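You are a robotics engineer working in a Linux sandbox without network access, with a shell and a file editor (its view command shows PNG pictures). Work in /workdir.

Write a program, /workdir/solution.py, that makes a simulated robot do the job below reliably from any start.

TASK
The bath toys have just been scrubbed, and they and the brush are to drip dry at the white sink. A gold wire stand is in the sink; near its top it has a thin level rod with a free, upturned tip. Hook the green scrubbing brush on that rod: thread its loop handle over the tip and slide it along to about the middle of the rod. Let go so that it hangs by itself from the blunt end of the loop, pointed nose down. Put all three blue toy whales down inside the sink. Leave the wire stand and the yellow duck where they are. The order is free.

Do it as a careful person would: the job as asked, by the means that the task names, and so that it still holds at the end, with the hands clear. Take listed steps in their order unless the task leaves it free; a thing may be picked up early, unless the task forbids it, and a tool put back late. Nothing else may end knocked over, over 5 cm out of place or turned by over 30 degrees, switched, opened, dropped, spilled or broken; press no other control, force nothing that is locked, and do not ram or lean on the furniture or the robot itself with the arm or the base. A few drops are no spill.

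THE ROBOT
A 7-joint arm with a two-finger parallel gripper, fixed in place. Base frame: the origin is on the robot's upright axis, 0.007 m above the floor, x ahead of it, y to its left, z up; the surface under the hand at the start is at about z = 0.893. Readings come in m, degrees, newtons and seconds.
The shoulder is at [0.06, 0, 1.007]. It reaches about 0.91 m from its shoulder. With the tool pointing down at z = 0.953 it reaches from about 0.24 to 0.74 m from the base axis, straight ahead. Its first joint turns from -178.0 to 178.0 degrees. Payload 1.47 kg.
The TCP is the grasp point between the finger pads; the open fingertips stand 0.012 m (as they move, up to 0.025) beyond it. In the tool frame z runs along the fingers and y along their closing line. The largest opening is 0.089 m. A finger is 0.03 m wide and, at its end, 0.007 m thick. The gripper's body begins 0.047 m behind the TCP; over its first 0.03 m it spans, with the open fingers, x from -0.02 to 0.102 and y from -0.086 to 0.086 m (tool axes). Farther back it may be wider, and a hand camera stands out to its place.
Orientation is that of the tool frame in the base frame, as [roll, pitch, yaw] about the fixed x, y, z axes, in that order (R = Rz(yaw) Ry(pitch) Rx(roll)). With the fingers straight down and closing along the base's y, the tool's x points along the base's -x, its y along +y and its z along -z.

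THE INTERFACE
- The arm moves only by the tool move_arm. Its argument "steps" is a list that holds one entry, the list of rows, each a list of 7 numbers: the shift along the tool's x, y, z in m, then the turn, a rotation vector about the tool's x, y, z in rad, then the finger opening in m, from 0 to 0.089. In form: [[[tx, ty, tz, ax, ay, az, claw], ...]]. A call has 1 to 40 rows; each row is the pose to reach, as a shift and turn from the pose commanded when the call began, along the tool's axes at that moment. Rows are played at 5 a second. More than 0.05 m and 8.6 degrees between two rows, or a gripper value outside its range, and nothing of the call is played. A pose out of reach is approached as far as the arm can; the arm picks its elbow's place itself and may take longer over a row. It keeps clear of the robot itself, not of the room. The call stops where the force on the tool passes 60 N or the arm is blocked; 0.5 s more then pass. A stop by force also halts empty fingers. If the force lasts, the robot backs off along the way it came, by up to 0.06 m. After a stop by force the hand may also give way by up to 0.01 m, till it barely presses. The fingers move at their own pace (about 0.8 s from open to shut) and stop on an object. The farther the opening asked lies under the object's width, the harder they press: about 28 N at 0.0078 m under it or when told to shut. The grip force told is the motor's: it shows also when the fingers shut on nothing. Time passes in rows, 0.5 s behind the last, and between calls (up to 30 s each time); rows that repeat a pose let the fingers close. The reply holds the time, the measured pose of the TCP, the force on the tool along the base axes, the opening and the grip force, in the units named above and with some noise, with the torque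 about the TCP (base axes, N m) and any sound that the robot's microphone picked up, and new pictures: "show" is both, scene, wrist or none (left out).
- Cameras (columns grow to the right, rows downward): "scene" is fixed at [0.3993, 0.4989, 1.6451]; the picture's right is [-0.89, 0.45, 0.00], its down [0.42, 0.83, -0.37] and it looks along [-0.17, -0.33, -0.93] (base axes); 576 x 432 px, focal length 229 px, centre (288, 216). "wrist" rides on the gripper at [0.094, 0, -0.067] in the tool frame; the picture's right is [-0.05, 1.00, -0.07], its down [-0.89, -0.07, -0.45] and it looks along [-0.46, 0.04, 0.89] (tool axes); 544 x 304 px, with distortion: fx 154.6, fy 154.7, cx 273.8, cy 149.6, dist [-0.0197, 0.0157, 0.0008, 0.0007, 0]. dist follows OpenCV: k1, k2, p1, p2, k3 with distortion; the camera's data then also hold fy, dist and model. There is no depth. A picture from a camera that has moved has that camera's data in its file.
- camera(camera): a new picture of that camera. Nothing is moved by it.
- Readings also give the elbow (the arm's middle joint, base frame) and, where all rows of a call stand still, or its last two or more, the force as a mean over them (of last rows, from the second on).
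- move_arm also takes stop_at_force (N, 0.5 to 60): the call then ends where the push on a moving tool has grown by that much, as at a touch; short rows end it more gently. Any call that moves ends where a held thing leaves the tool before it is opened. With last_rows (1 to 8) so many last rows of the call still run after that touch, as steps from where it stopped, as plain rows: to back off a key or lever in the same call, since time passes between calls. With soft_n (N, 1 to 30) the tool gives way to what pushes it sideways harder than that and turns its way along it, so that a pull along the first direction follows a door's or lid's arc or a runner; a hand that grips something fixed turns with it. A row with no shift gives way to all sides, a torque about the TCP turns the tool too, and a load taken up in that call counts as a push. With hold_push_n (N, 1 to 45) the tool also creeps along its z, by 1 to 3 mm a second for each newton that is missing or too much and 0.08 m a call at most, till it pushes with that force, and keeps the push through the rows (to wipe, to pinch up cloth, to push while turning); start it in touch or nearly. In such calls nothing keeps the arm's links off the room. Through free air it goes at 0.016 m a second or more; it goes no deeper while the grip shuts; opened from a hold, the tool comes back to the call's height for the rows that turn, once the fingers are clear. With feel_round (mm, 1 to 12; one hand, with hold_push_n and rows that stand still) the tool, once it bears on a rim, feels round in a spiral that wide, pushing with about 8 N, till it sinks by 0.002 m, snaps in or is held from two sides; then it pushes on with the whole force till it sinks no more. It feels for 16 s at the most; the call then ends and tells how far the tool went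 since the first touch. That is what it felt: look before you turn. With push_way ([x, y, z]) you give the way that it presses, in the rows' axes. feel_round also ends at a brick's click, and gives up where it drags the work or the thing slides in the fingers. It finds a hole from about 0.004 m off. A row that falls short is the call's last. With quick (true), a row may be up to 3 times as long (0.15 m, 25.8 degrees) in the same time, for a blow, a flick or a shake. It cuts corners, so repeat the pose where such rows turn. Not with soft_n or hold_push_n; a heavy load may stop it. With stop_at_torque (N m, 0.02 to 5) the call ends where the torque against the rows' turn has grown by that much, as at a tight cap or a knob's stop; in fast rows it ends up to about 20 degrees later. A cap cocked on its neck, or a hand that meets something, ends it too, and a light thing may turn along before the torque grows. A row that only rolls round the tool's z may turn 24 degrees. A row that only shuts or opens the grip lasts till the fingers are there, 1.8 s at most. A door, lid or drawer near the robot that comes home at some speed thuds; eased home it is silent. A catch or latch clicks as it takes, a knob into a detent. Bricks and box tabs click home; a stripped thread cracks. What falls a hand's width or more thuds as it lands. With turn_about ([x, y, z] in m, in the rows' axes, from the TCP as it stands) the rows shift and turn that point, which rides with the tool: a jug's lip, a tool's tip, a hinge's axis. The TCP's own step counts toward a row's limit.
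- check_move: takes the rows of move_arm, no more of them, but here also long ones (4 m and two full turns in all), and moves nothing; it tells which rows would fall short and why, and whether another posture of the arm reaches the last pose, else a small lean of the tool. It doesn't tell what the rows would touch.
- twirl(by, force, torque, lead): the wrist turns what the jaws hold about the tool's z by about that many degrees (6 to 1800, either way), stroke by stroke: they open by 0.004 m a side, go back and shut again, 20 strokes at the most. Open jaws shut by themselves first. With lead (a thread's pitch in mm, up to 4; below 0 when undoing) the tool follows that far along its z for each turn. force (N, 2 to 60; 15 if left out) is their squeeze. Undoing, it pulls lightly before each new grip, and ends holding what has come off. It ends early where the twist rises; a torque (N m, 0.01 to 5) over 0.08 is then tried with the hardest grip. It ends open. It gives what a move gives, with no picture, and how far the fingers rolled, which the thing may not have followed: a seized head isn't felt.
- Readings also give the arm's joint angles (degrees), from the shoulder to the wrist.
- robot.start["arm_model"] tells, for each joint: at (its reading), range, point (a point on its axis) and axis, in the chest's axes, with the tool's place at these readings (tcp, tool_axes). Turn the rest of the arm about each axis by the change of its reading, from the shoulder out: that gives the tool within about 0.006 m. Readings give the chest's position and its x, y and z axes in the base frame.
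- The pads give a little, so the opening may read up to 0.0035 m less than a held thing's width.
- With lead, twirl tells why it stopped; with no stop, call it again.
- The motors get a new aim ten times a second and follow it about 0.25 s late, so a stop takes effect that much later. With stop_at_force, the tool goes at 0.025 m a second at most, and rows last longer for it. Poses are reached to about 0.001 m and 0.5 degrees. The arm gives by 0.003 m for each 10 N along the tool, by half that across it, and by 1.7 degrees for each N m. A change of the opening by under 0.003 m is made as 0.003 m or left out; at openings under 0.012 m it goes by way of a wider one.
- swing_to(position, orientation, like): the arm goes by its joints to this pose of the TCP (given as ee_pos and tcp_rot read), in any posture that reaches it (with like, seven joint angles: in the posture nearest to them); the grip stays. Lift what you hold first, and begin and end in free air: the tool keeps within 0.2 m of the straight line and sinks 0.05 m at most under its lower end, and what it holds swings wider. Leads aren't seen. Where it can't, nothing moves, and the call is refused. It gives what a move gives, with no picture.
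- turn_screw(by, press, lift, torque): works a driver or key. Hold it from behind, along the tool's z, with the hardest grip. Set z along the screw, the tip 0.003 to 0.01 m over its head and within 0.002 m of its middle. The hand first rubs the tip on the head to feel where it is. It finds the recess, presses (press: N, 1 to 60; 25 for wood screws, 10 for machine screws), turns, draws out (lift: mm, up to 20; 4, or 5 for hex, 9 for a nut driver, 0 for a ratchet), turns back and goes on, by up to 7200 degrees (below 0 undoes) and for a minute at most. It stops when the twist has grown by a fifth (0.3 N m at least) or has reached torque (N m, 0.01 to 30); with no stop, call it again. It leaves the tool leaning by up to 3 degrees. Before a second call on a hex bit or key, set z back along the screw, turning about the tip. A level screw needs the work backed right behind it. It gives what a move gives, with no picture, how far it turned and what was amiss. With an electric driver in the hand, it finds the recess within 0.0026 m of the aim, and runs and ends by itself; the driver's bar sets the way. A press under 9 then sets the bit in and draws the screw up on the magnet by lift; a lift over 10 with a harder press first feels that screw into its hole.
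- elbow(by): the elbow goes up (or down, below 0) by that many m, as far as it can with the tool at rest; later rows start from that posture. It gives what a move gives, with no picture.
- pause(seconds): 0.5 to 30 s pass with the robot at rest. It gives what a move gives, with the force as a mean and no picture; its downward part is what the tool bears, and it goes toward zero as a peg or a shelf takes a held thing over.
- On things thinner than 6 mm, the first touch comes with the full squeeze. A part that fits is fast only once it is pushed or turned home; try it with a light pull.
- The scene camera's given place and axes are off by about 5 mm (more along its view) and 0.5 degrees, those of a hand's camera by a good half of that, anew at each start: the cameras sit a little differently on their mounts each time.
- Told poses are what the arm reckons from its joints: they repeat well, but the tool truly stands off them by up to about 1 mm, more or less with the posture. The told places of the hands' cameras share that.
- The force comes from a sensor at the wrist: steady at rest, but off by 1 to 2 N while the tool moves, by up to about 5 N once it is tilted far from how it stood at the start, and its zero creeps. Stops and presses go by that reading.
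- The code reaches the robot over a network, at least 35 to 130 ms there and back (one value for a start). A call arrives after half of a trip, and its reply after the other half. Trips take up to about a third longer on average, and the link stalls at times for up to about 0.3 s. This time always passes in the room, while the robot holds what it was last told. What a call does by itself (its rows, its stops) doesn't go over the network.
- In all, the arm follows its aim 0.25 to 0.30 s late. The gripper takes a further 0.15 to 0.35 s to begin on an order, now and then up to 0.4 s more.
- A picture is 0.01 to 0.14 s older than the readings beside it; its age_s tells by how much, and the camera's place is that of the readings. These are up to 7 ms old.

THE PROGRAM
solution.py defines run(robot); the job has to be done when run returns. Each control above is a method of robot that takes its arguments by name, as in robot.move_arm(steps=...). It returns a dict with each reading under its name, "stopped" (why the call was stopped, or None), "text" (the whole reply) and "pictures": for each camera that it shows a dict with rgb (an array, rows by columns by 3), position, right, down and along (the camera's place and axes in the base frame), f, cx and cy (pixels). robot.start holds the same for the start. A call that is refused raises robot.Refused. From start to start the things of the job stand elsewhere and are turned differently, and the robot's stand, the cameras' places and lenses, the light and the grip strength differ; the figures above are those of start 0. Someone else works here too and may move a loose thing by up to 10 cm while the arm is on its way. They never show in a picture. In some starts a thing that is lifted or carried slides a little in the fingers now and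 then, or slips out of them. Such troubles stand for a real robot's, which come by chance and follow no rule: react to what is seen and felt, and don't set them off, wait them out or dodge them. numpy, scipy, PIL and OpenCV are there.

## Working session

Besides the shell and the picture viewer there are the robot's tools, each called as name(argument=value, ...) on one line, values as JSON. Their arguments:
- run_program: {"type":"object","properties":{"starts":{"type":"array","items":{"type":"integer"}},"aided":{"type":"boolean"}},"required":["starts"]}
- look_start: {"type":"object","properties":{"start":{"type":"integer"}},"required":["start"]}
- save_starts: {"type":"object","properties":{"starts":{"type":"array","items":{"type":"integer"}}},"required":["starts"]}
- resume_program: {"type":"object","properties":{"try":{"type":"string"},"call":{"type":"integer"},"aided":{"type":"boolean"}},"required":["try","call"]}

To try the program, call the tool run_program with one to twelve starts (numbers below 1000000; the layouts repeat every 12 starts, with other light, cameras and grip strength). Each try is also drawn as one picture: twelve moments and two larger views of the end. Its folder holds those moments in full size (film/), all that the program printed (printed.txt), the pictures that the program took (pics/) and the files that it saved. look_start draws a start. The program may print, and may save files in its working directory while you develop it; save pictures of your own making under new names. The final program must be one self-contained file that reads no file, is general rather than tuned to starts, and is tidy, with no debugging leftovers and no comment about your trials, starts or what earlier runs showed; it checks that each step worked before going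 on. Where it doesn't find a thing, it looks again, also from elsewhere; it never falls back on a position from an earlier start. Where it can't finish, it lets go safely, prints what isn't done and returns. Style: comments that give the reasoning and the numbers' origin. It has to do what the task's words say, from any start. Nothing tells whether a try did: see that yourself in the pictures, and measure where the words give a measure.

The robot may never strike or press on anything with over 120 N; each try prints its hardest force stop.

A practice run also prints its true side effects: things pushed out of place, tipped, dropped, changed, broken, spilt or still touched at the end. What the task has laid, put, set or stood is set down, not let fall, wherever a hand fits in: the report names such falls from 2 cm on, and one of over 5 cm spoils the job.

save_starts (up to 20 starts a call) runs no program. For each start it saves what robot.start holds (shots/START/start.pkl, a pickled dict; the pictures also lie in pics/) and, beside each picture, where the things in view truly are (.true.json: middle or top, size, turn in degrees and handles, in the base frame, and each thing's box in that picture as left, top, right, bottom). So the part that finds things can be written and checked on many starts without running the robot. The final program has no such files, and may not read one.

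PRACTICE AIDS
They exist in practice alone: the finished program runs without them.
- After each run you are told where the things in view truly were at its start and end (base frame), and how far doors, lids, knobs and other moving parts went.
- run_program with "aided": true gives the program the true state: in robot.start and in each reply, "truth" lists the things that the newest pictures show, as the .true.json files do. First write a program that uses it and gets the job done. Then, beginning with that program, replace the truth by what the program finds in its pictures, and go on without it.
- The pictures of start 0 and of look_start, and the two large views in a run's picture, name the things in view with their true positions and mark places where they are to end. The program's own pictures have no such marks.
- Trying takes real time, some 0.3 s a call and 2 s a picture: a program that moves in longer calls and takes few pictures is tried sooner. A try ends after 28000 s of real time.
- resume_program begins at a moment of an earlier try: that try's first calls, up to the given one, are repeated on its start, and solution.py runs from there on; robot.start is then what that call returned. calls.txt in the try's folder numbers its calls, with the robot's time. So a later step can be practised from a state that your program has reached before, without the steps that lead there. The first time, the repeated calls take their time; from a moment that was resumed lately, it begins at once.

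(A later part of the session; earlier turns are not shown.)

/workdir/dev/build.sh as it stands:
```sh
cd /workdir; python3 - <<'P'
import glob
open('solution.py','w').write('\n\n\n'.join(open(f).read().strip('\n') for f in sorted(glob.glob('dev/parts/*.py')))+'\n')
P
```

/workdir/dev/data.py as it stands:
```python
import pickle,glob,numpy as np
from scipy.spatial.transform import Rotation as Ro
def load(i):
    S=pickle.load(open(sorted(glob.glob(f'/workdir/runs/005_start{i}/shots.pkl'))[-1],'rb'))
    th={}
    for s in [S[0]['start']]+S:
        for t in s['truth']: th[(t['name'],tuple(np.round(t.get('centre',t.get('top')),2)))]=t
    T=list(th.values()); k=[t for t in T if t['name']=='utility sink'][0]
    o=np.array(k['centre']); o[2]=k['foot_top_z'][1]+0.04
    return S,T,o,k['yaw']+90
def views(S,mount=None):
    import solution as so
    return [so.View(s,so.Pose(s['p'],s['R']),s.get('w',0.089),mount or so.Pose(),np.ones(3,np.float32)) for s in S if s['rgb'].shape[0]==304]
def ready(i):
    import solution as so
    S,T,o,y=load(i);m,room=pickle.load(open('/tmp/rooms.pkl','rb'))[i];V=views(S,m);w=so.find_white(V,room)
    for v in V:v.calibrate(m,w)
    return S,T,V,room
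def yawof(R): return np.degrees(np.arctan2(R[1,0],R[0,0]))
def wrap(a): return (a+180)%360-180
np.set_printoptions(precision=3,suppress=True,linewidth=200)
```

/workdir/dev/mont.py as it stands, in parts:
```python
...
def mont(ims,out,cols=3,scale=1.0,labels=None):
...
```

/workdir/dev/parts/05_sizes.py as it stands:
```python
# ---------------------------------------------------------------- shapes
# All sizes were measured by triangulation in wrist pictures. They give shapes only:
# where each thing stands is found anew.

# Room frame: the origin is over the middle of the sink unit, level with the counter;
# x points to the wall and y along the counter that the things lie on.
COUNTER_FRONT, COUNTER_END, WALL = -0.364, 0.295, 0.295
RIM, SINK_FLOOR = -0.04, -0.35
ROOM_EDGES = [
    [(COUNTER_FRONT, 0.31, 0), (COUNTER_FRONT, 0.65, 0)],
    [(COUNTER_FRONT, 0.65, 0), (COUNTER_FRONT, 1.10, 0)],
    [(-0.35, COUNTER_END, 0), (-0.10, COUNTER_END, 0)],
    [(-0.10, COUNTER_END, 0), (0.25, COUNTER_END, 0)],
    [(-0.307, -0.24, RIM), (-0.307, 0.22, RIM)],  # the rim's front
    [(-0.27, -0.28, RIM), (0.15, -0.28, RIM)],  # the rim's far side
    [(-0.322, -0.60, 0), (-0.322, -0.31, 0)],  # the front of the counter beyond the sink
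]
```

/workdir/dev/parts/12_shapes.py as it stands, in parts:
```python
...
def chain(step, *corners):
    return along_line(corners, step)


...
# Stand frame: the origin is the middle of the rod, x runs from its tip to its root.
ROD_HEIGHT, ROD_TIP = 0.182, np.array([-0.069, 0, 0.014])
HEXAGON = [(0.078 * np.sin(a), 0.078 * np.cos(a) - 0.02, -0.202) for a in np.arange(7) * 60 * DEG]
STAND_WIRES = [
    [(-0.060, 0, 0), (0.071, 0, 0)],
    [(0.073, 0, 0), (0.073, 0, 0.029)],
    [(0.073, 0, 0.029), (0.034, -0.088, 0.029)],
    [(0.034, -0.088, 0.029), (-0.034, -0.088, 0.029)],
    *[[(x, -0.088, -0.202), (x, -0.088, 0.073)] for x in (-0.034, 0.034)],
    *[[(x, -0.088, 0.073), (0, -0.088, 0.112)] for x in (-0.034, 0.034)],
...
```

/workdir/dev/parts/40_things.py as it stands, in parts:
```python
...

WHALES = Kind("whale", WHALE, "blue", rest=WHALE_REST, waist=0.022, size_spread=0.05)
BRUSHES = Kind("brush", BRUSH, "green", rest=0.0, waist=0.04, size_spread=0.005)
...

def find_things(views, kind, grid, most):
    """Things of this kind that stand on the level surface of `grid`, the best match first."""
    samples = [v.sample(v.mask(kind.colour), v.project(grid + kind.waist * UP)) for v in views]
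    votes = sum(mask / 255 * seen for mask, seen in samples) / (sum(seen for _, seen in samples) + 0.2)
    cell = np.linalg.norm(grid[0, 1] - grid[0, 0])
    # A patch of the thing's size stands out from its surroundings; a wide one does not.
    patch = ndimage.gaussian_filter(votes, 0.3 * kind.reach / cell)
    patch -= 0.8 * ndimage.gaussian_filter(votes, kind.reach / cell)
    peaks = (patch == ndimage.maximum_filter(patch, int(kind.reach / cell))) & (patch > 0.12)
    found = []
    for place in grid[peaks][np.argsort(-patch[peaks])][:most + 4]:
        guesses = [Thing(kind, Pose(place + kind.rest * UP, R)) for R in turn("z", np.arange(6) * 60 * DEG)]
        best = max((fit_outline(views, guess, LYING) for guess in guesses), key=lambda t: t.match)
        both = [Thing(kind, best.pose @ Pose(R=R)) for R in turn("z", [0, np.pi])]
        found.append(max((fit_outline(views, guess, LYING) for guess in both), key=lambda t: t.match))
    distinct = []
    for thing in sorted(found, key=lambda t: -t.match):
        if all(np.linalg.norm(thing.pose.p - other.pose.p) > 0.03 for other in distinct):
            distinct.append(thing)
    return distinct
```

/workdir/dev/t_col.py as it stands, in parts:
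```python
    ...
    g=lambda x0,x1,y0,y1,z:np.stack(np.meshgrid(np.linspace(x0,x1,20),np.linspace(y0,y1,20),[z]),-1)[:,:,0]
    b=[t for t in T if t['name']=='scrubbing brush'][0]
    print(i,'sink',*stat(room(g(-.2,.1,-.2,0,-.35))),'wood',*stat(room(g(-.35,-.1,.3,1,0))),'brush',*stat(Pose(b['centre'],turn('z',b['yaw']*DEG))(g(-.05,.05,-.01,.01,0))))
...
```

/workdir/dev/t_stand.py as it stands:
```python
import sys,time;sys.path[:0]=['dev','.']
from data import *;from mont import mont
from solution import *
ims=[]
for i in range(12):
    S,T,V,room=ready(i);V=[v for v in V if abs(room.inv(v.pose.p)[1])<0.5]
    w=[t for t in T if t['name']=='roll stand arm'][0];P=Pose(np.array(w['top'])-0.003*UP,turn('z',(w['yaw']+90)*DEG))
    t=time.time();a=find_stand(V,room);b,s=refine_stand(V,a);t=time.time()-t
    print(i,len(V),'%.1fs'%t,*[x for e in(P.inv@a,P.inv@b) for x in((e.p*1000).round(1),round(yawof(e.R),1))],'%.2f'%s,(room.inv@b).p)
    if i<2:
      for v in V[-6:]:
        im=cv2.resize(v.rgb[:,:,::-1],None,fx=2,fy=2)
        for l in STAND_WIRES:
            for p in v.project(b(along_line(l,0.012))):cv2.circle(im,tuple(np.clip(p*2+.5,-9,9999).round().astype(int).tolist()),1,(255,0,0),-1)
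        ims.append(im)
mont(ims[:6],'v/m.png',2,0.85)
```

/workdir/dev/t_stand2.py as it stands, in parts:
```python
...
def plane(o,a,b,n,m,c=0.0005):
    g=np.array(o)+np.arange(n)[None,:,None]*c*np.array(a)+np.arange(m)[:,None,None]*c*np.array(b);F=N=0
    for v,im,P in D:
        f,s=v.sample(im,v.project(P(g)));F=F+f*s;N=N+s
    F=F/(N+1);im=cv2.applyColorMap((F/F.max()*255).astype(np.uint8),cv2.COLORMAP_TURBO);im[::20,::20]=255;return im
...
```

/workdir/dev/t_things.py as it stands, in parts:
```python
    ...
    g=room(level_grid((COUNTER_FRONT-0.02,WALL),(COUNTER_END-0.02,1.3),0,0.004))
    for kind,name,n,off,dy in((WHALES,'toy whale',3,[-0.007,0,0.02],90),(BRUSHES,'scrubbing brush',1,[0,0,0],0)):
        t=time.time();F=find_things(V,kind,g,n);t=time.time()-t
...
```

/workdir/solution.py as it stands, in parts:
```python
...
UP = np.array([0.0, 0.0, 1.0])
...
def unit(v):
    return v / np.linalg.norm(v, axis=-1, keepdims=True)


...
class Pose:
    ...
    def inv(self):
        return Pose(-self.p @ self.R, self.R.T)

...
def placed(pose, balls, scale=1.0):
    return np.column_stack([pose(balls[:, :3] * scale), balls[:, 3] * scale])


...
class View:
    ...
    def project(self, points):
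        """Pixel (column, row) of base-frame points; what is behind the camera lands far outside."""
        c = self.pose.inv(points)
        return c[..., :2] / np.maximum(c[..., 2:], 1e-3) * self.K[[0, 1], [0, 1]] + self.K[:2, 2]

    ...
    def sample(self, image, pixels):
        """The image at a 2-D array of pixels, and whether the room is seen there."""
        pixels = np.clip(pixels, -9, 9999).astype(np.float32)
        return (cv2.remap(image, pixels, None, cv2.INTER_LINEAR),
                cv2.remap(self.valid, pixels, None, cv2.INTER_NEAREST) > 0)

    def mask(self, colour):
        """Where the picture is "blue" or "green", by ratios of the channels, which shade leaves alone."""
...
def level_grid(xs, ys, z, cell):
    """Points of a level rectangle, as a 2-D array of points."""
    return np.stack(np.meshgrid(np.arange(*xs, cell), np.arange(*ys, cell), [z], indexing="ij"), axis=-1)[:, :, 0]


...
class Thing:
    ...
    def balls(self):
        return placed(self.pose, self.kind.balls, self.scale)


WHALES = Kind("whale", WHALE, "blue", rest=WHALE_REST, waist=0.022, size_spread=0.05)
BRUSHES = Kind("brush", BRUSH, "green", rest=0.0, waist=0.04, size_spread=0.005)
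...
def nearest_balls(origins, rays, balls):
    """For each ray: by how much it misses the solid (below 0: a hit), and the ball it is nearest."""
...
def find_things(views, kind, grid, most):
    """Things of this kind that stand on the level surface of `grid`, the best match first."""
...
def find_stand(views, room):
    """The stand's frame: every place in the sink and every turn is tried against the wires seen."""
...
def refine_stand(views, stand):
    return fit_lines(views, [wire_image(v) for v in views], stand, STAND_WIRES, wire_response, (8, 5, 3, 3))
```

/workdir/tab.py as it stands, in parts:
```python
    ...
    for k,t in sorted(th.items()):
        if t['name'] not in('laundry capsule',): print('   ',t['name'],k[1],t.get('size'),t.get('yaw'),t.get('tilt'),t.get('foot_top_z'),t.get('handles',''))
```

View /workdir/v/m.png

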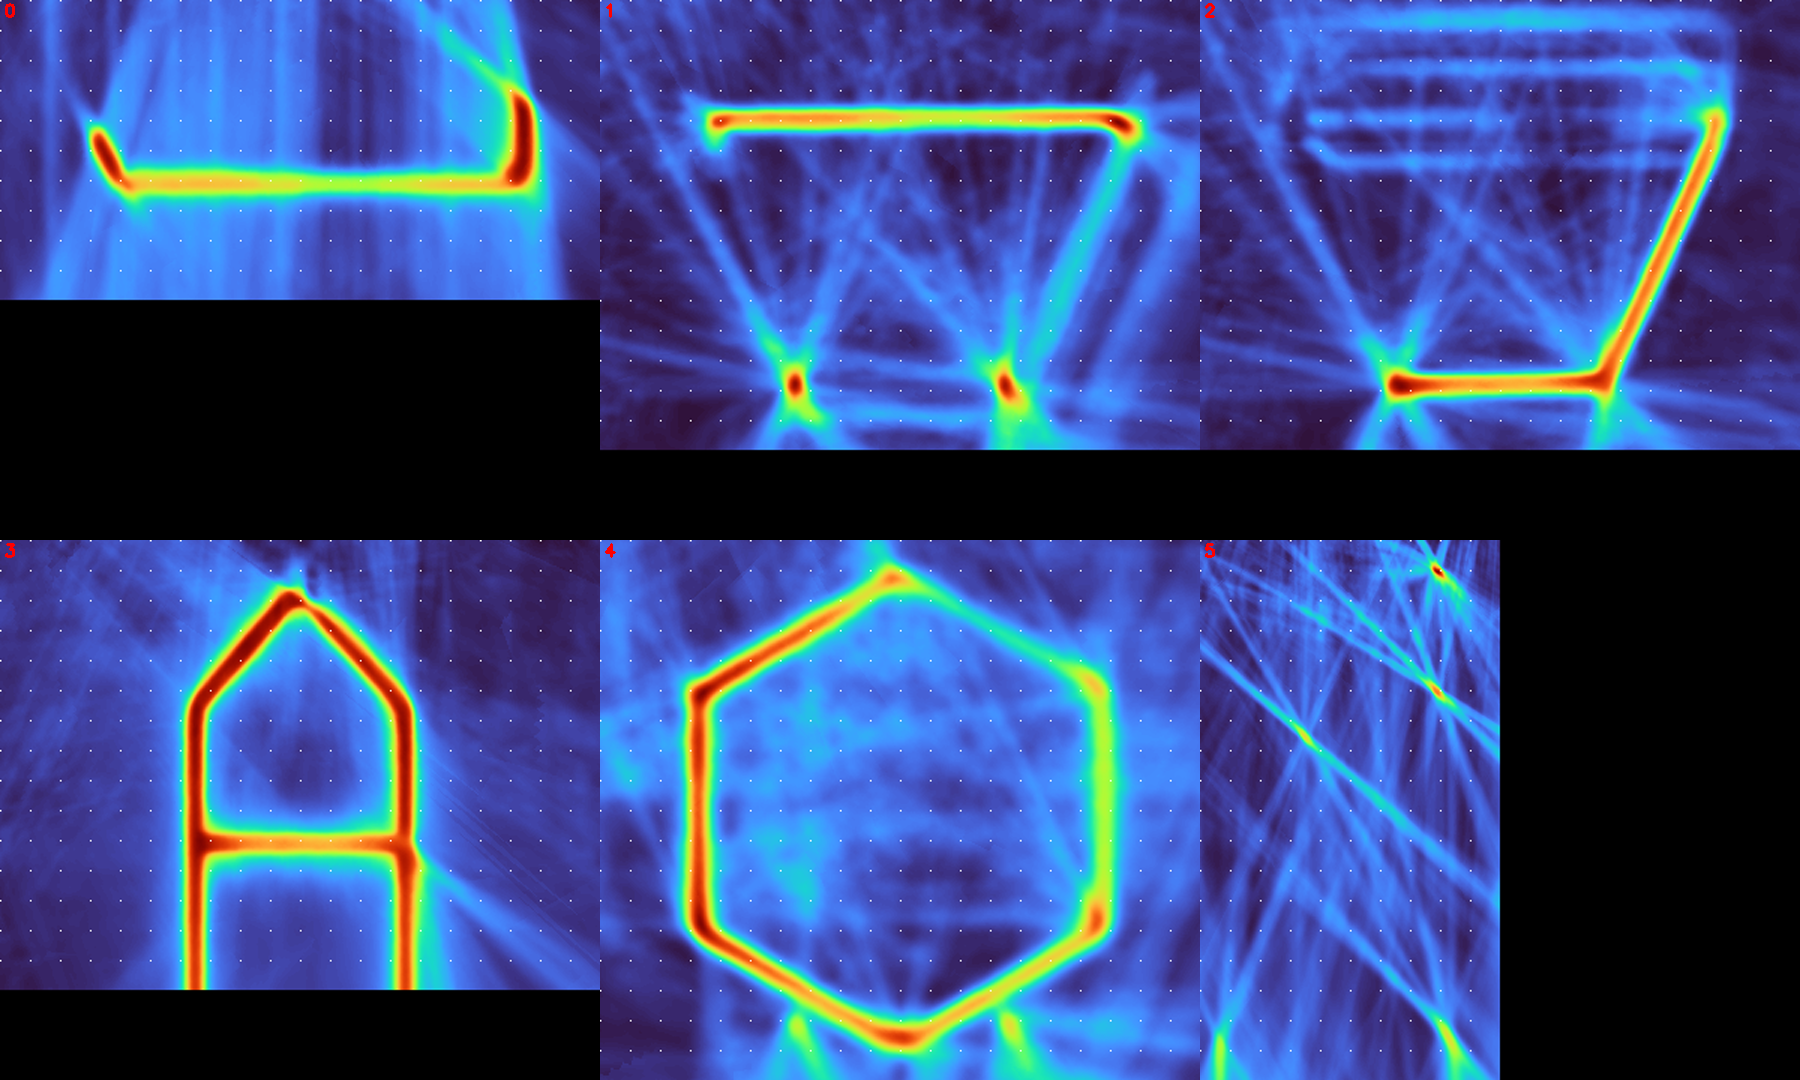

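```bash
cd /workdir
python3 - <<'P'
s=open('dev/parts/12_shapes.py').read()
s=s.replace("0.182, np.array([-0.069, 0, 0.014])","0.185, np.array([-0.068, 0, 0.016])").replace("0.029","0.030").replace("-0.088, 0.073","-0.088, 0.076").replace("0.112","0.113").replace("-0.202","-0.201").replace("0.034, -0.088","0.035, -0.088").replace("(-0.034, 0.034)","(-0.035, 0.035)").replace("(-0.060, 0, 0)","(-0.058, 0, 0)")
open('dev/parts/12_shapes.py','w').write(s)
import glob,json,numpy as np,pickle,sys
sys.path[:0]=['dev','.']
from data import *
L=[]
for i in range(12):
    S,T,o,y=load(i);L.append(('r%d'%i,T))
for d in glob.glob('shots/*'):
    T={}
    for f in glob.glob(d+'/**/*.true.json',recursive=True):
        j=json.load(open(f));j=j if isinstance(j,list) else j.get('things')
        for t in j:T[t['name'],str(t.get('centre'))]=t
    L.append((d[6:],list(T.values())))
K={}
for n,T in L:
    k=[t for t in T if t['name']=='utility sink']
    if not k:continue
    k=k[0];o=np.array(k['centre']);o[2]=k['foot_top_z'][1]+.04;R=Ro.from_euler('z',k['yaw']+90,degrees=True).as_matrix()
    W=[np.array(t['centre']) for t in T if t['name'] in('toy whale','scrubbing brush')]
    for t in T:
        if 'foot_top_z' not in t or t['name'] in('laundry capsule','utility sink'):continue
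        c=(np.array(t['centre'])-o)@R;f=t['foot_top_z'][0]-o[2]
        if -0.4<c[0]<0.3 and -0.29<c[1]<1.3 and f<0.03:
            K.setdefault((t['name'],'sink' if c[1]<0.29 else ''),[]).append((n,*c[:2],f,*t['size'],min([np.linalg.norm((w-t['centre'])[:2]) for w in W if np.any(w!=t['centre'])]+[9])))
for k,v in sorted(K.items(),key=lambda x:x[0][::-1]):
    a=np.array([x[1:] for x in v]);print(k,len(v),'X',a[:,0].min().round(2),a[:,0].max().round(2),'Y',a[:,1].min().round(2),a[:,1].max().round(2),'f',a[:,2].max().round(2),a[:,3:6].max(0),'near',a[:,6].min().round(3),[x[0] for x in v][:5] if k[1] else '')
P
```

```text
('air freshener can', '') 2 X -0.25 -0.25 Y 0.85 0.85 f 0.0 [0.057 0.057 0.229] near 0.165 
('capsule tub', '') 11 X 0.08 0.09 Y 0.53 0.53 f 0.0 [0.214 0.16  0.052] near 0.143 
('conditioner bottle', '') 2 X -0.25 -0.25 Y 0.69 0.69 f 0.0 [0.06  0.041 0.193] near 0.137 
('fabric rinse bottle', '') 7 X 0.11 0.17 Y 0.72 0.83 f 0.0 [0.072 0.072 0.218] near 0.172 
('hand soap bottle', '') 1 X 0.05 0.05 Y 0.78 0.78 f 0.0 [0.06  0.06  0.132] near 0.173 
('perfume bottle', '') 1 X -0.05 -0.05 Y 0.79 0.79 f 0.0 [0.058 0.035 0.084] near 0.15 
('proofer can', '') 1 X 0.03 0.03 Y 0.72 0.72 f 0.0 [0.046 0.046 0.177] near 0.168 
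('rubber duck', '') 18 X -0.25 -0.24 Y 0.71 0.94 f 0.0 [0.049 0.037 0.042] near 0.076 
('saline bottle', '') 3 X -0.17 -0.17 Y 0.52 0.52 f 0.0 [0.04  0.04  0.103] near 0.112 
('scrubbing brush', '') 40 X -0.26 -0.07 Y 0.36 0.63 f 0.0 [0.163 0.063 0.084] near 0.141 
('self tan bottle', '') 2 X -0.22 -0.22 Y 0.89 0.89 f 0.0 [0.052 0.052 0.173] near 0.218 
('serum bottle', '') 2 X -0.02 0.14 Y 0.7 0.72 f 0.0 [0.036 0.036 0.093] near 0.127 
('shower gel bottle', '') 5 X -0.31 -0.23 Y 0.39 0.62 f 0.0 [0.06  0.041 0.183] near 0.159 
('sun lotion bottle', '') 9 X -0.28 -0.1 Y 0.36 0.74 f 0.0 [0.068 0.046 0.173] near 0.15 
('toilet roll', '') 3 X -0.27 -0.27 Y 1.05 1.05 f -0.0 [0.11 0.11 0.1 ] near 0.25 
('toy whale', '') 120 X -0.34 0.03 Y 0.43 0.91 f 0.0 [0.051 0.082 0.051] near 0.083 
('travel wash bottle', '') 2 X -0.3 -0.3 Y 0.49 0.49 f 0.0 [0.06  0.041 0.164] near 0.181 
```

```bash
cd /workdir; python3 - <<'P'
import sys;sys.path[:0]=['dev','.']
from data import *;from mont import mont
from solution import *
ims=[]
for i in range(12):
    S,T,V,room=ready(i)
    v=V[14];g=room(level_grid((-0.35,0.25),(-0.32,0.32),-0.04,0.0016))
    ims.append(v.sample(v.rgb,v.project(g))[0][::-1,::-1,::-1])
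    if i in(0,4,7):print(i,np.array([room.inv(v.pose.p) for v in V]).T.round(2),room.inv([.06,0,1.007]))
mont(ims,'v/m.png',4,1.1)
P
```

```text
0 [[-0.42 -0.32 -0.32 -0.33 -0.32 -0.31 -0.34 -0.35 -0.36 -0.12 -0.11 -0.1  -0.07 -0.1  -0.11 -0.12]
 [ 0.53  0.4   0.23 -0.11  0.06  0.26  0.45  0.62  0.77  0.8   0.64  0.48  0.31  0.15 -0.   -0.14]
 [ 0.49  0.49  0.49  0.42  0.46  0.46  0.46  0.45  0.42  0.48  0.48  0.48  0.48  0.48  0.48  0.48]] [-0.558  0.322  0.117]
4 [[-0.69 -0.52 -0.41 -0.35 -0.32 -0.33 -0.33 -0.35 -0.39 -0.13 -0.12 -0.11 -0.11 -0.11 -0.12 -0.12]
 [ 0.55  0.53  0.4  -0.09  0.06  0.26  0.44  0.61  0.72  0.79  0.63  0.48  0.32  0.15  0.   -0.14]
 [ 0.48  0.48  0.48  0.41  0.44  0.45  0.46  0.44  0.41  0.48  0.47  0.47  0.47  0.47  0.47  0.48]] [-0.64   0.302  0.114]
7 [[-0.4  -0.39 -0.49 -0.33 -0.33 -0.33 -0.34 -0.35 -0.41 -0.15 -0.12 -0.11 -0.11 -0.11 -0.11 -0.12]
 [ 0.34  0.18  0.04 -0.12  0.07  0.26  0.44  0.6   0.67  0.77  0.64  0.48  0.32  0.15  0.   -0.14]
 [ 0.47  0.47  0.47  0.41  0.45  0.45  0.45  0.42  0.41  0.48  0.48  0.47  0.47  0.47  0.47  0.48]] [-0.629  0.244  0.101]
```

View /workdir/v/m.png

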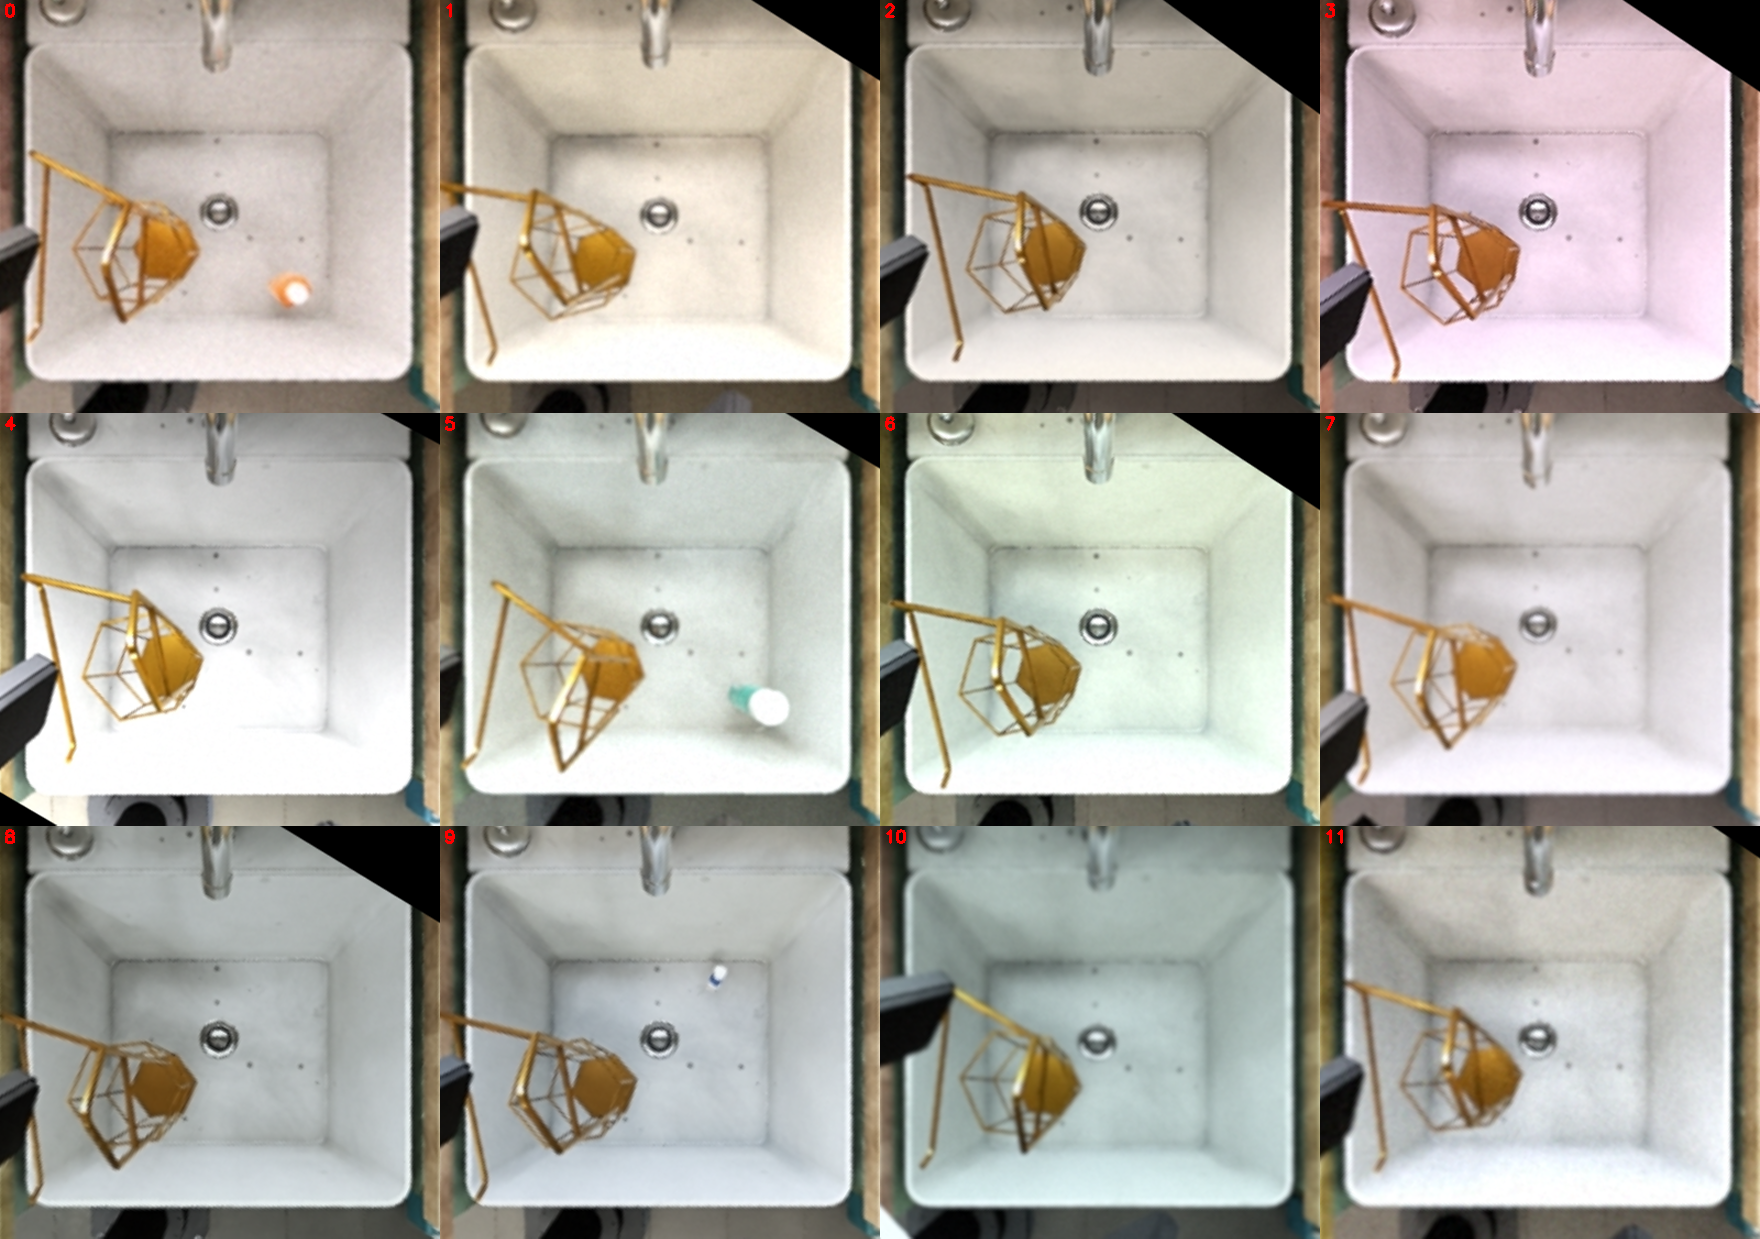

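```bash
cd /workdir
cat > dev/parts/44_clutter.py <<'P'
# ---------------------------------------------------------------- whatever else stands about

def strangeness(rgb, seen):
    """0 where a plan picture has the colour of the plain surface about that place, 1 where not."""
    colour = np.log(rgb.astype(np.float32) + 20)
    tint = colour - colour.mean(axis=2, keepdims=True)
    off = np.abs(tint - np.median(tint[seen], axis=0)).max(axis=2)
    plain = seen & (off <= max(0.06, np.median(off[seen])))
    ground = np.median(colour[plain], axis=0)
    for width in (0, 41, 25, 19, 19):  # the ground colour follows light and glare ever more closely
        if width:
            weighted = np.dstack([colour * plain[..., None], plain]).astype(np.float32)
            weighted = cv2.blur(cv2.blur(weighted, (width, width)), (width, width))
            ground = (weighted[..., :3] + 0.01 * ground) / (weighted[..., 3:] + 0.01)
        spread, axes = np.linalg.eigh(np.cov((colour - ground)[plain].T))
        spread = np.sqrt(np.abs(spread) + np.array([0.007, 0.009, 0.04]) ** 2)
        distance = np.linalg.norm((colour - ground) @ (axes / spread).astype(np.float32), axis=2)
        smooth = cv2.blur(np.minimum(distance, 8), (3, 3))
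        plain = seen & (smooth <= max(3, np.percentile(smooth[seen], 30)))
    return cv2.morphologyEx(np.clip((distance - 3) / 2, 0, 1), cv2.MORPH_CLOSE, np.ones((3, 3)))


def carve_heights(views, room, plane, floor, known):
    """Heights over the floor, for the cells of a level grid: a visual hull.

    A point is filled where three in four of the views that see it see something strange there.
    The pictures are read through `plane`; what the `known` balls hide counts as not seen.
    """
    cell, plans = plane[0, 1, 1] - plane[0, 0, 1], []
    for view in views:
        eye = room.inv(view.pose.p)
        rgb, seen = view.sample(cv2.GaussianBlur(view.rgb, (0, 0), 0.7), view.project(room(plane)))
        seen &= np.linalg.norm(plane - eye, axis=2) < 2.5 * (eye[2] - plane[0, 0, 2])
        seen[seen] = nearest_balls(eye[None], unit(plane[seen] - eye), placed(room.inv, known))[0] > 0
        if seen.sum() > 2000:
            plans.append((eye, np.dstack([strangeness(rgb, seen) * seen, seen]).astype(np.float32)))
    levels, votes = np.arange(0.005, TALLEST, 0.005), []
    for level in levels:
        total = np.zeros(plane.shape[:2] + (2,))
        for eye, plan in plans:
            zoom = (eye[2] - plane[0, 0, 2]) / (eye[2] - floor - level)
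            shift = (1 - zoom) * (eye - plane[0, 0])[1::-1] / cell
            total += cv2.warpAffine(plan, np.column_stack([zoom * np.eye(2), shift]), plan.shape[1::-1],
                                    flags=cv2.INTER_LINEAR | cv2.WARP_INVERSE_MAP)
        votes.append((total[..., 0] - 0.75 * total[..., 1] + 0.02) / (total[..., 1] + 1))
    filled = np.cumsum(votes, axis=0)  # things stand on the floor: a column fills from below
    heights = np.where(filled.max(axis=0) > 0.1, levels[filled.argmax(axis=0)], 0)
    return ndimage.grey_opening(heights, 3), plans
P
echo "TALLEST = 0.26" >> dev/parts/05_sizes.py
sh dev/build.sh
cat > dev/t_hull.py <<'P'
import sys,time;sys.path[:0]=['dev','.']
from data import *;from mont import mont
from solution import *
ims=[]
for i in map(int,sys.argv[1:]):
    S,T,V,room=ready(i);VC=[v for v in V if room.inv(v.pose.p)[1]>0.2]
    g=level_grid((COUNTER_FRONT+0.008,WALL-0.015),(COUNTER_END+0.008,1.5),0,0.004)
    F=find_things(VC,WHALES,room(g),3)[:3]+find_things(VC,BRUSHES,room(g),1)[:1]
    K=np.vstack([f.balls[::2] for f in F])+[0,0,0,0.004]
    t=time.time();H,O=carve_heights(V,room,g,0,K);print(i,len(O),time.time()-t)
    d=cv2.applyColorMap(np.clip(H/0.26*255,0,255).astype(np.uint8),cv2.COLORMAP_TURBO)
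    for t in T:
        if 'foot_top_z' in t and t['foot_top_z'][1]-room.p[2]>0.036:
            c=room.inv(t['centre']);a,b=((c-g[0,0])[:2]/0.004).astype(int)
            if b>0 and a<len(g):
                if 'whale' not in t['name']:print('  ',t['name'],c.round(2),round(t['foot_top_z'][1]-room.p[2],3),H[max(a-3,0):a+4,max(b-3,0):b+4].max().round(3))
                cv2.circle(d,(int(b),int(a)),1,(255,255,255),-1)
    v=V[11];ims+=[x[::-1,210::-1] for x in (v.sample(v.rgb,v.project(room(g)))[0][:,:,::-1],d)]
mont(ims,'v/m.png',6,1.4)
P
python3 dev/t_hull.py 0 1 2 3 4 5 6 7 8 9 10 11
```

```text
0 14 1.0504512786865234
   scrubbing brush [-0.24  0.43  0.04] 0.087 0.1
   capsule tub [0.09 0.53 0.03] 0.051 0.135
   rubber duck [-0.24  0.82  0.02] 0.045 0.06
   lid [0.22 0.8  0.22] 0.225 0.255
1 15 1.0291273593902588
   scrubbing brush [-0.07  0.41  0.05] 0.088 0.105
   travel wash bottle [-0.3   0.49  0.09] 0.168 0.19
   proofer cap [0.03 0.72 0.17] 0.194 0.21
   rubber duck [-0.24  0.88  0.02] 0.046 0.05
   lid [0.11 0.79 0.22] 0.226 0.255
   proofer can [0.03 0.72 0.09] 0.181 0.21
   fabric rinse bottle [0.11 0.79 0.11] 0.222 0.255
2 15 0.985814094543457
   scrubbing brush [-0.13  0.49  0.04] 0.086 0.1
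   rubber duck [-0.24  0.81  0.02] 0.043 0.055
   lid [0.12 0.77 0.21] 0.224 0.255
   fabric rinse bottle [0.12 0.77 0.11] 0.22 0.255
   capsule tub [0.09 0.53 0.03] 0.054 0.255
3 14 0.931276798248291
   scrubbing brush [-0.16  0.36  0.04] 0.082 0.12
   sun lotion bottle [-0.28  0.7   0.09] 0.171 0.21
   rubber duck [-0.24  0.85  0.02] 0.037 0.05
   lid [0.21 0.82 0.21] 0.22 0.255
   capsule tub [0.09 0.53 0.02] 0.049 0.255
4 13 0.8555898666381836
   scrubbing brush [-0.18  0.63  0.04] 0.086 0.095
   sun lotion bottle [-0.1   0.36  0.09] 0.175 0.21
   rubber duck [-0.24  0.92  0.02] 0.043 0.045
   lid [0.22 0.75 0.21] 0.224 0.255
   capsule tub [0.09 0.53 0.03] 0.053 0.255
5 14 0.902127742767334
   scrubbing brush [-0.15  0.37  0.04] 0.083 0.105
   saline bottle [-0.16  0.52  0.05] 0.102 0.135
   rubber duck [-0.24  0.72  0.02] 0.039 0.05
   perfume cap [-0.04  0.79  0.08] 0.094 0.11
   lid [0.12 0.72 0.21] 0.221 0.255
   perfume bottle [-0.04  0.79  0.04] 0.083 0.11
   fabric rinse bottle [0.12 0.72 0.11] 0.217 0.255
   capsule tub [0.09 0.53 0.03] 0.05 0.255
6 14 0.8645596504211426
   scrubbing brush [-0.26  0.38  0.04] 0.087 0.095
   rubber duck [-0.24  0.72  0.02] 0.046 0.05
   lid [0.21 0.8  0.22] 0.225 0.255
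   capsule tub [0.09 0.53 0.03] 0.051 0.255
7 14 0.9049887657165527
   scrubbing brush [-0.17  0.43  0.04] 0.08 0.1
   conditioner bottle [-0.24  0.69  0.09] 0.189 0.225
   rubber duck [-0.24  0.81  0.02] 0.036 0.06
   lid [0.22 0.81 0.21] 0.218 0.255
   capsule tub [0.09 0.53 0.02] 0.046 0.255
8 15 0.942112922668457
   scrubbing brush [-0.07  0.37  0.04] 0.082 0.095
   rubber duck [-0.24  0.89  0.02] 0.04 0.05
   lid [0.15 0.81 0.21] 0.219 0.255
   fabric rinse bottle [0.15 0.81 0.11] 0.216 0.255
   serum bottle [0.13 0.7  0.04] 0.091 0.255
   capsule tub [0.09 0.53 0.02] 0.047 0.255
9 15 0.9709792137145996
   scrubbing brush [-0.23  0.56  0.04] 0.083 0.095
   rubber duck [-0.24  0.9   0.02] 0.041 0.05
   lid [0.17 0.83 0.21] 0.221 0.255
   hand soap bottle [0.05 0.78 0.06] 0.131 0.255
   fabric rinse bottle [0.17 0.83 0.11] 0.217 0.255
   capsule tub [0.09 0.53 0.02] 0.046 0.125
10 13 0.8384108543395996
   scrubbing brush [-0.09  0.52  0.04] 0.086 0.095
   sun lotion bottle [-0.19  0.74  0.05] 0.095 0.12
   rubber duck [-0.24  0.93  0.02] 0.041 0.1
   lid [0.13 0.78 0.22] 0.224 0.255
   toilet roll [-0.27  1.05  0.05] 0.102 0.0
   fabric rinse bottle [0.13 0.78 0.11] 0.22 0.255
   capsule tub [0.09 0.53 0.03] 0.052 0.255
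11 14 1.0115630626678467
   scrubbing brush [-0.06  0.41  0.04] 0.084 0.105
   shower gel bottle [-0.22  0.4   0.09] 0.183 0.18
   self tan bottle [-0.21  0.89  0.09] 0.173 0.2
   rubber duck [-0.24  0.81  0.02] 0.039 0.045
   serum bottle [-0.02  0.72  0.05] 0.093 0.11
   lid [0.22 0.79 0.21] 0.222 0.255
```

View /workdir/v/m.png

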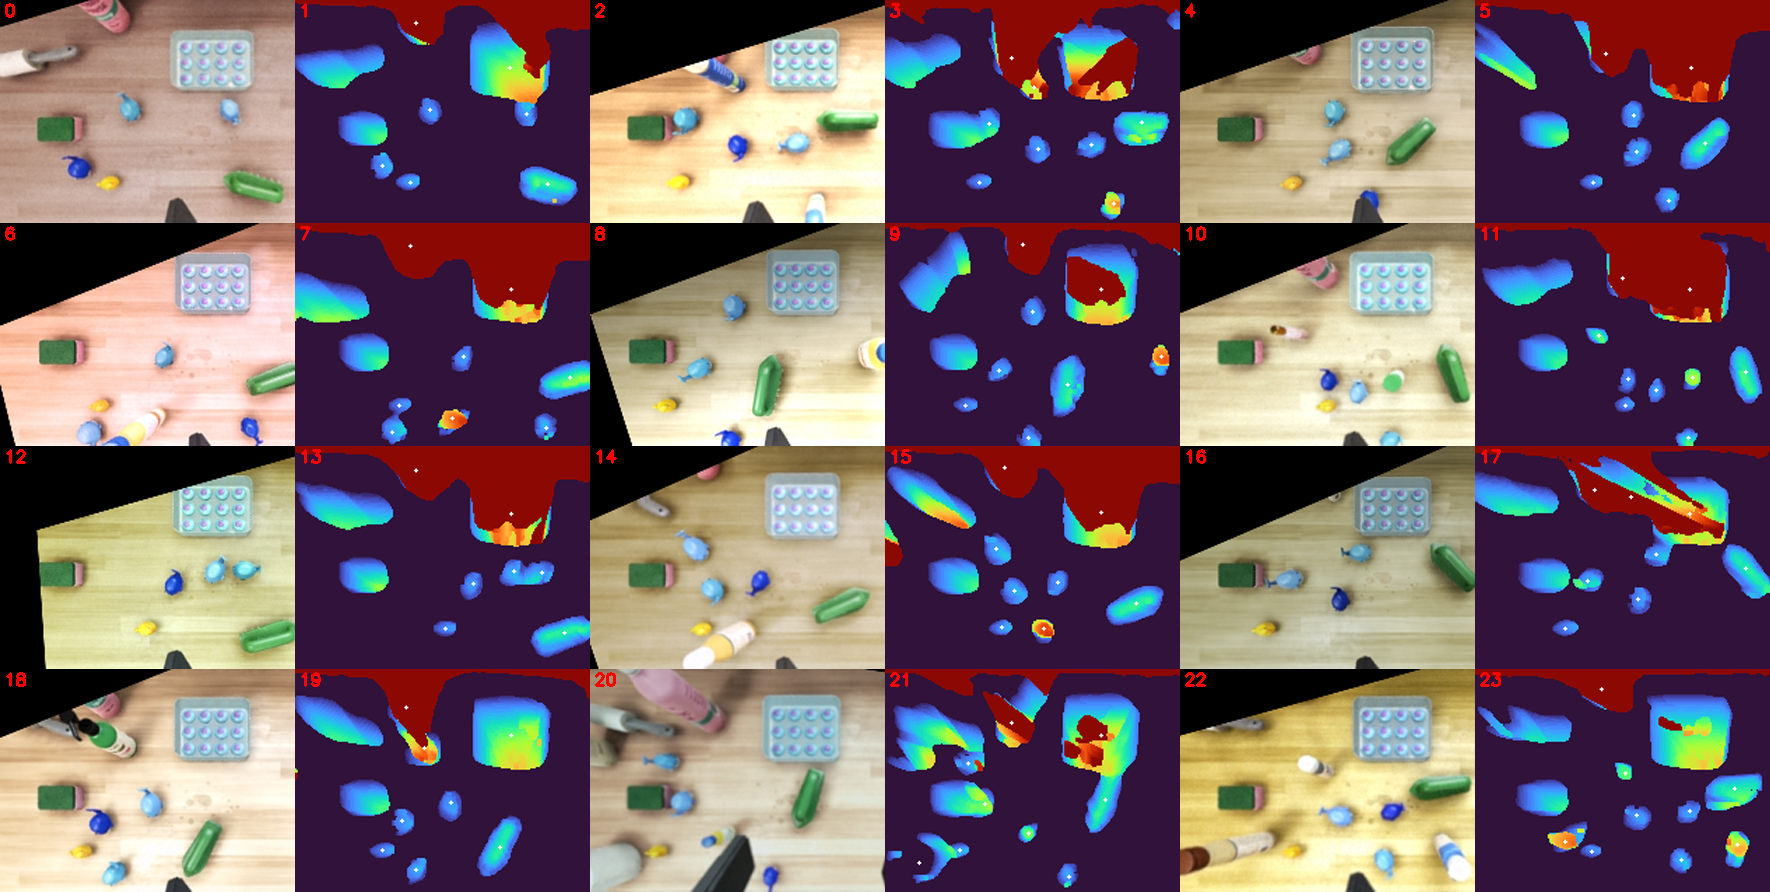

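```bash
cd /workdir; python3 - <<'P'
s=open('dev/parts/44_clutter.py').read()
s=s.replace("max(0.06, np.median","max(0.035, np.median")
s=s.replace("    return ndimage.grey_opening(heights, 3), plans\n",'''    return ndimage.grey_opening(heights, 3)


def beside(grid, balls):
    """Level distance from each cell of the grid to the nearest of the balls."""
    distance, index = cKDTree(balls[:, :2]).query(grid[..., :2], k=6)
    return np.min(distance - balls[index, 3], axis=2)


def counter_clutter(views, room, things):
    """Rows (x, y, top) in the room frame of what stands on the counter besides these things."""
    grid = level_grid((COUNTER_FRONT + 0.008, WALL - 0.015), (COUNTER_END + 0.008, 1.5), 0, 0.004)
    known = np.vstack([t.balls for t in things] + [np.zeros((6, 4))])
    heights = carve_heights(views, room, grid, 0, known[::2] + [0, 0, 0, 0.004])
    heights[beside(grid, placed(room.inv, known)) < 0.014] = 0
    heights *= ndimage.binary_opening(heights > 0, np.ones((5, 5)))

    # A hull rises like a tent over a broad thing. A coloured patch that all views agree on at
    # the height of a sponge or a tub, and that is broader than any bottle, is such a thing's top.
    for colour, top in (("green", 0.032), ("blue", 0.05)):
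        patches, _ = ndimage.label(ndimage.binary_closing(
            (colour_votes(views, colour, room(grid + top * UP)) > 0.6)
            & (beside(grid, placed(room.inv, known)) > 0.006), iterations=2))
        broad = (np.bincount(patches.ravel())[patches] * 0.004 ** 2 > 0.0045) & (patches > 0)
        if broad.any():
            away = ndimage.distance_transform_edt(~broad) * 0.004
            heights = np.where(away < 0.03, np.minimum(heights, top), heights)
            heights[away < 0.005] = top
    return np.dstack([grid[..., :2], heights])[heights > 0]


def sink_clutter(views, room, stand):
    """Rows (x, y, top) in the room frame of what stands in the sink besides the stand."""
    grid = level_grid(SINK_X, (-SINK_SIDE, SINK_SIDE), RIM, 0.003)
    known = np.vstack([placed(stand, STAND) + [0, 0, 0, 0.006], placed(room, DRAIN)])
    heights = carve_heights(views, room, grid, SINK_FLOOR, known)
    heights[beside(grid, placed(room.inv, known)) < 0.005] = 0
    return np.dstack([grid[..., :2], heights + SINK_FLOOR])[heights > 0]
''')
open('dev/parts/44_clutter.py','w').write(s)
s=open('dev/parts/40_things.py').read()
s=s.replace('''def find_things(''','''def colour_votes(views, colour, points):
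    """The share of the views that see this colour at each point of a 2-D array."""
    samples = [v.sample(v.mask(colour), v.project(points)) for v in views]
    return sum(mask / 255 * seen for mask, seen in samples) / (sum(seen for _, seen in samples) + 0.2)


def find_things(''')
s=s.replace('''    samples = [v.sample(v.mask(kind.colour), v.project(grid + kind.waist * UP)) for v in views]
    votes = sum(mask / 255 * seen for mask, seen in samples) / (sum(seen for _, seen in samples) + 0.2)
''','''    votes = colour_votes(views, kind.colour, grid + kind.waist * UP)
''').replace("size_spread=0.05","size_spread=0.08")
open('dev/parts/40_things.py','w').write(s)
open('dev/parts/05_sizes.py','a').write('''SINK_X, SINK_SIDE = (-0.275, 0.155), 0.25
DRAIN = np.array([[-0.025, 0, SINK_FLOOR - 0.02, 0.058]])
''')
open('dev/parts/12_shapes.py','a').write('''STAND = np.vstack([chain(0.008, (*a, 0.004), (*b, 0.004)) for a, b in STAND_WIRES + [(ROD_TIP, (-0.058, 0, 0))]]
                  + [chain(0.03, (0, -0.02, -0.24, 0.08), (0, -0.02, -0.535, 0.08))])  # the basket
''')
P
sh dev/build.sh
cat > dev/t_hull.py <<'P'
import sys,time;sys.path[:0]=['dev','.']
from data import *;from mont import mont
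from solution import *
ims=[]
for i in map(int,sys.argv[1:]):
    S,T,V,room=ready(i);VC=[v for v in V if room.inv(v.pose.p)[1]>0.2];VS=[v for v in V if abs(room.inv(v.pose.p)[1])<0.5]
    g=level_grid((COUNTER_FRONT+0.008,WALL-0.015),(COUNTER_END+0.008,1.5),0,0.004)
    F=find_things(VC,WHALES,room(g),3)[:3]+find_things(VC,BRUSHES,room(g),1)[:1];st,_=refine_stand(VS,find_stand(VS,room))
    t=time.time();C=np.vstack([counter_clutter(V,room,F),sink_clutter(VS,room,st)]);print(i,time.time()-t)
    g=level_grid((-0.37,0.3),(-0.3,1.15),0,0.004);H=np.zeros(g.shape[:2]);ij=((C[:,:2]-g[0,0,:2])/0.004+0.25).astype(int);H[ij[:,0][ij[:,1]<H.shape[1]],ij[:,1][ij[:,1]<H.shape[1]]]=(C[:,2]+0.35*(C[:,1]<0.28))[ij[:,1]<H.shape[1]]
    d=cv2.applyColorMap(np.clip(H/0.26*255,0,255).astype(np.uint8),cv2.COLORMAP_TURBO)
    for t in T:
        if 'foot_top_z' in t and t['foot_top_z'][1]-room.p[2]>0.036:
            c=room.inv(t['centre']);a,b=((c-g[0,0])[:2]/0.004).astype(int);cv2.circle(d,(int(b),int(a)),1,(255,255,255),-1)
    o=[v.sample(v.rgb,v.project(room(g)))[0][:,:,::-1] for v in (V[11],V[14])];o[0][:,:148]=o[1][:,:148]
    ims+=[x[::-1,::-1] for x in (o[0],d)]
mont(ims,'v/m.png',4,1.25)
P
python3 dev/t_hull.py 0 1 2 3 4 5 6 7 8 9 10 11
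```

```text
0 1.6295359134674072
1 1.54856276512146
2 1.526259422302246
3 1.5387139320373535
4 1.454085111618042
5 1.543424129486084
6 1.5193214416503906
7 1.7051973342895508
8 1.6759212017059326
9 1.7000374794006348
10 1.5378451347351074
11 1.749239444732666
```

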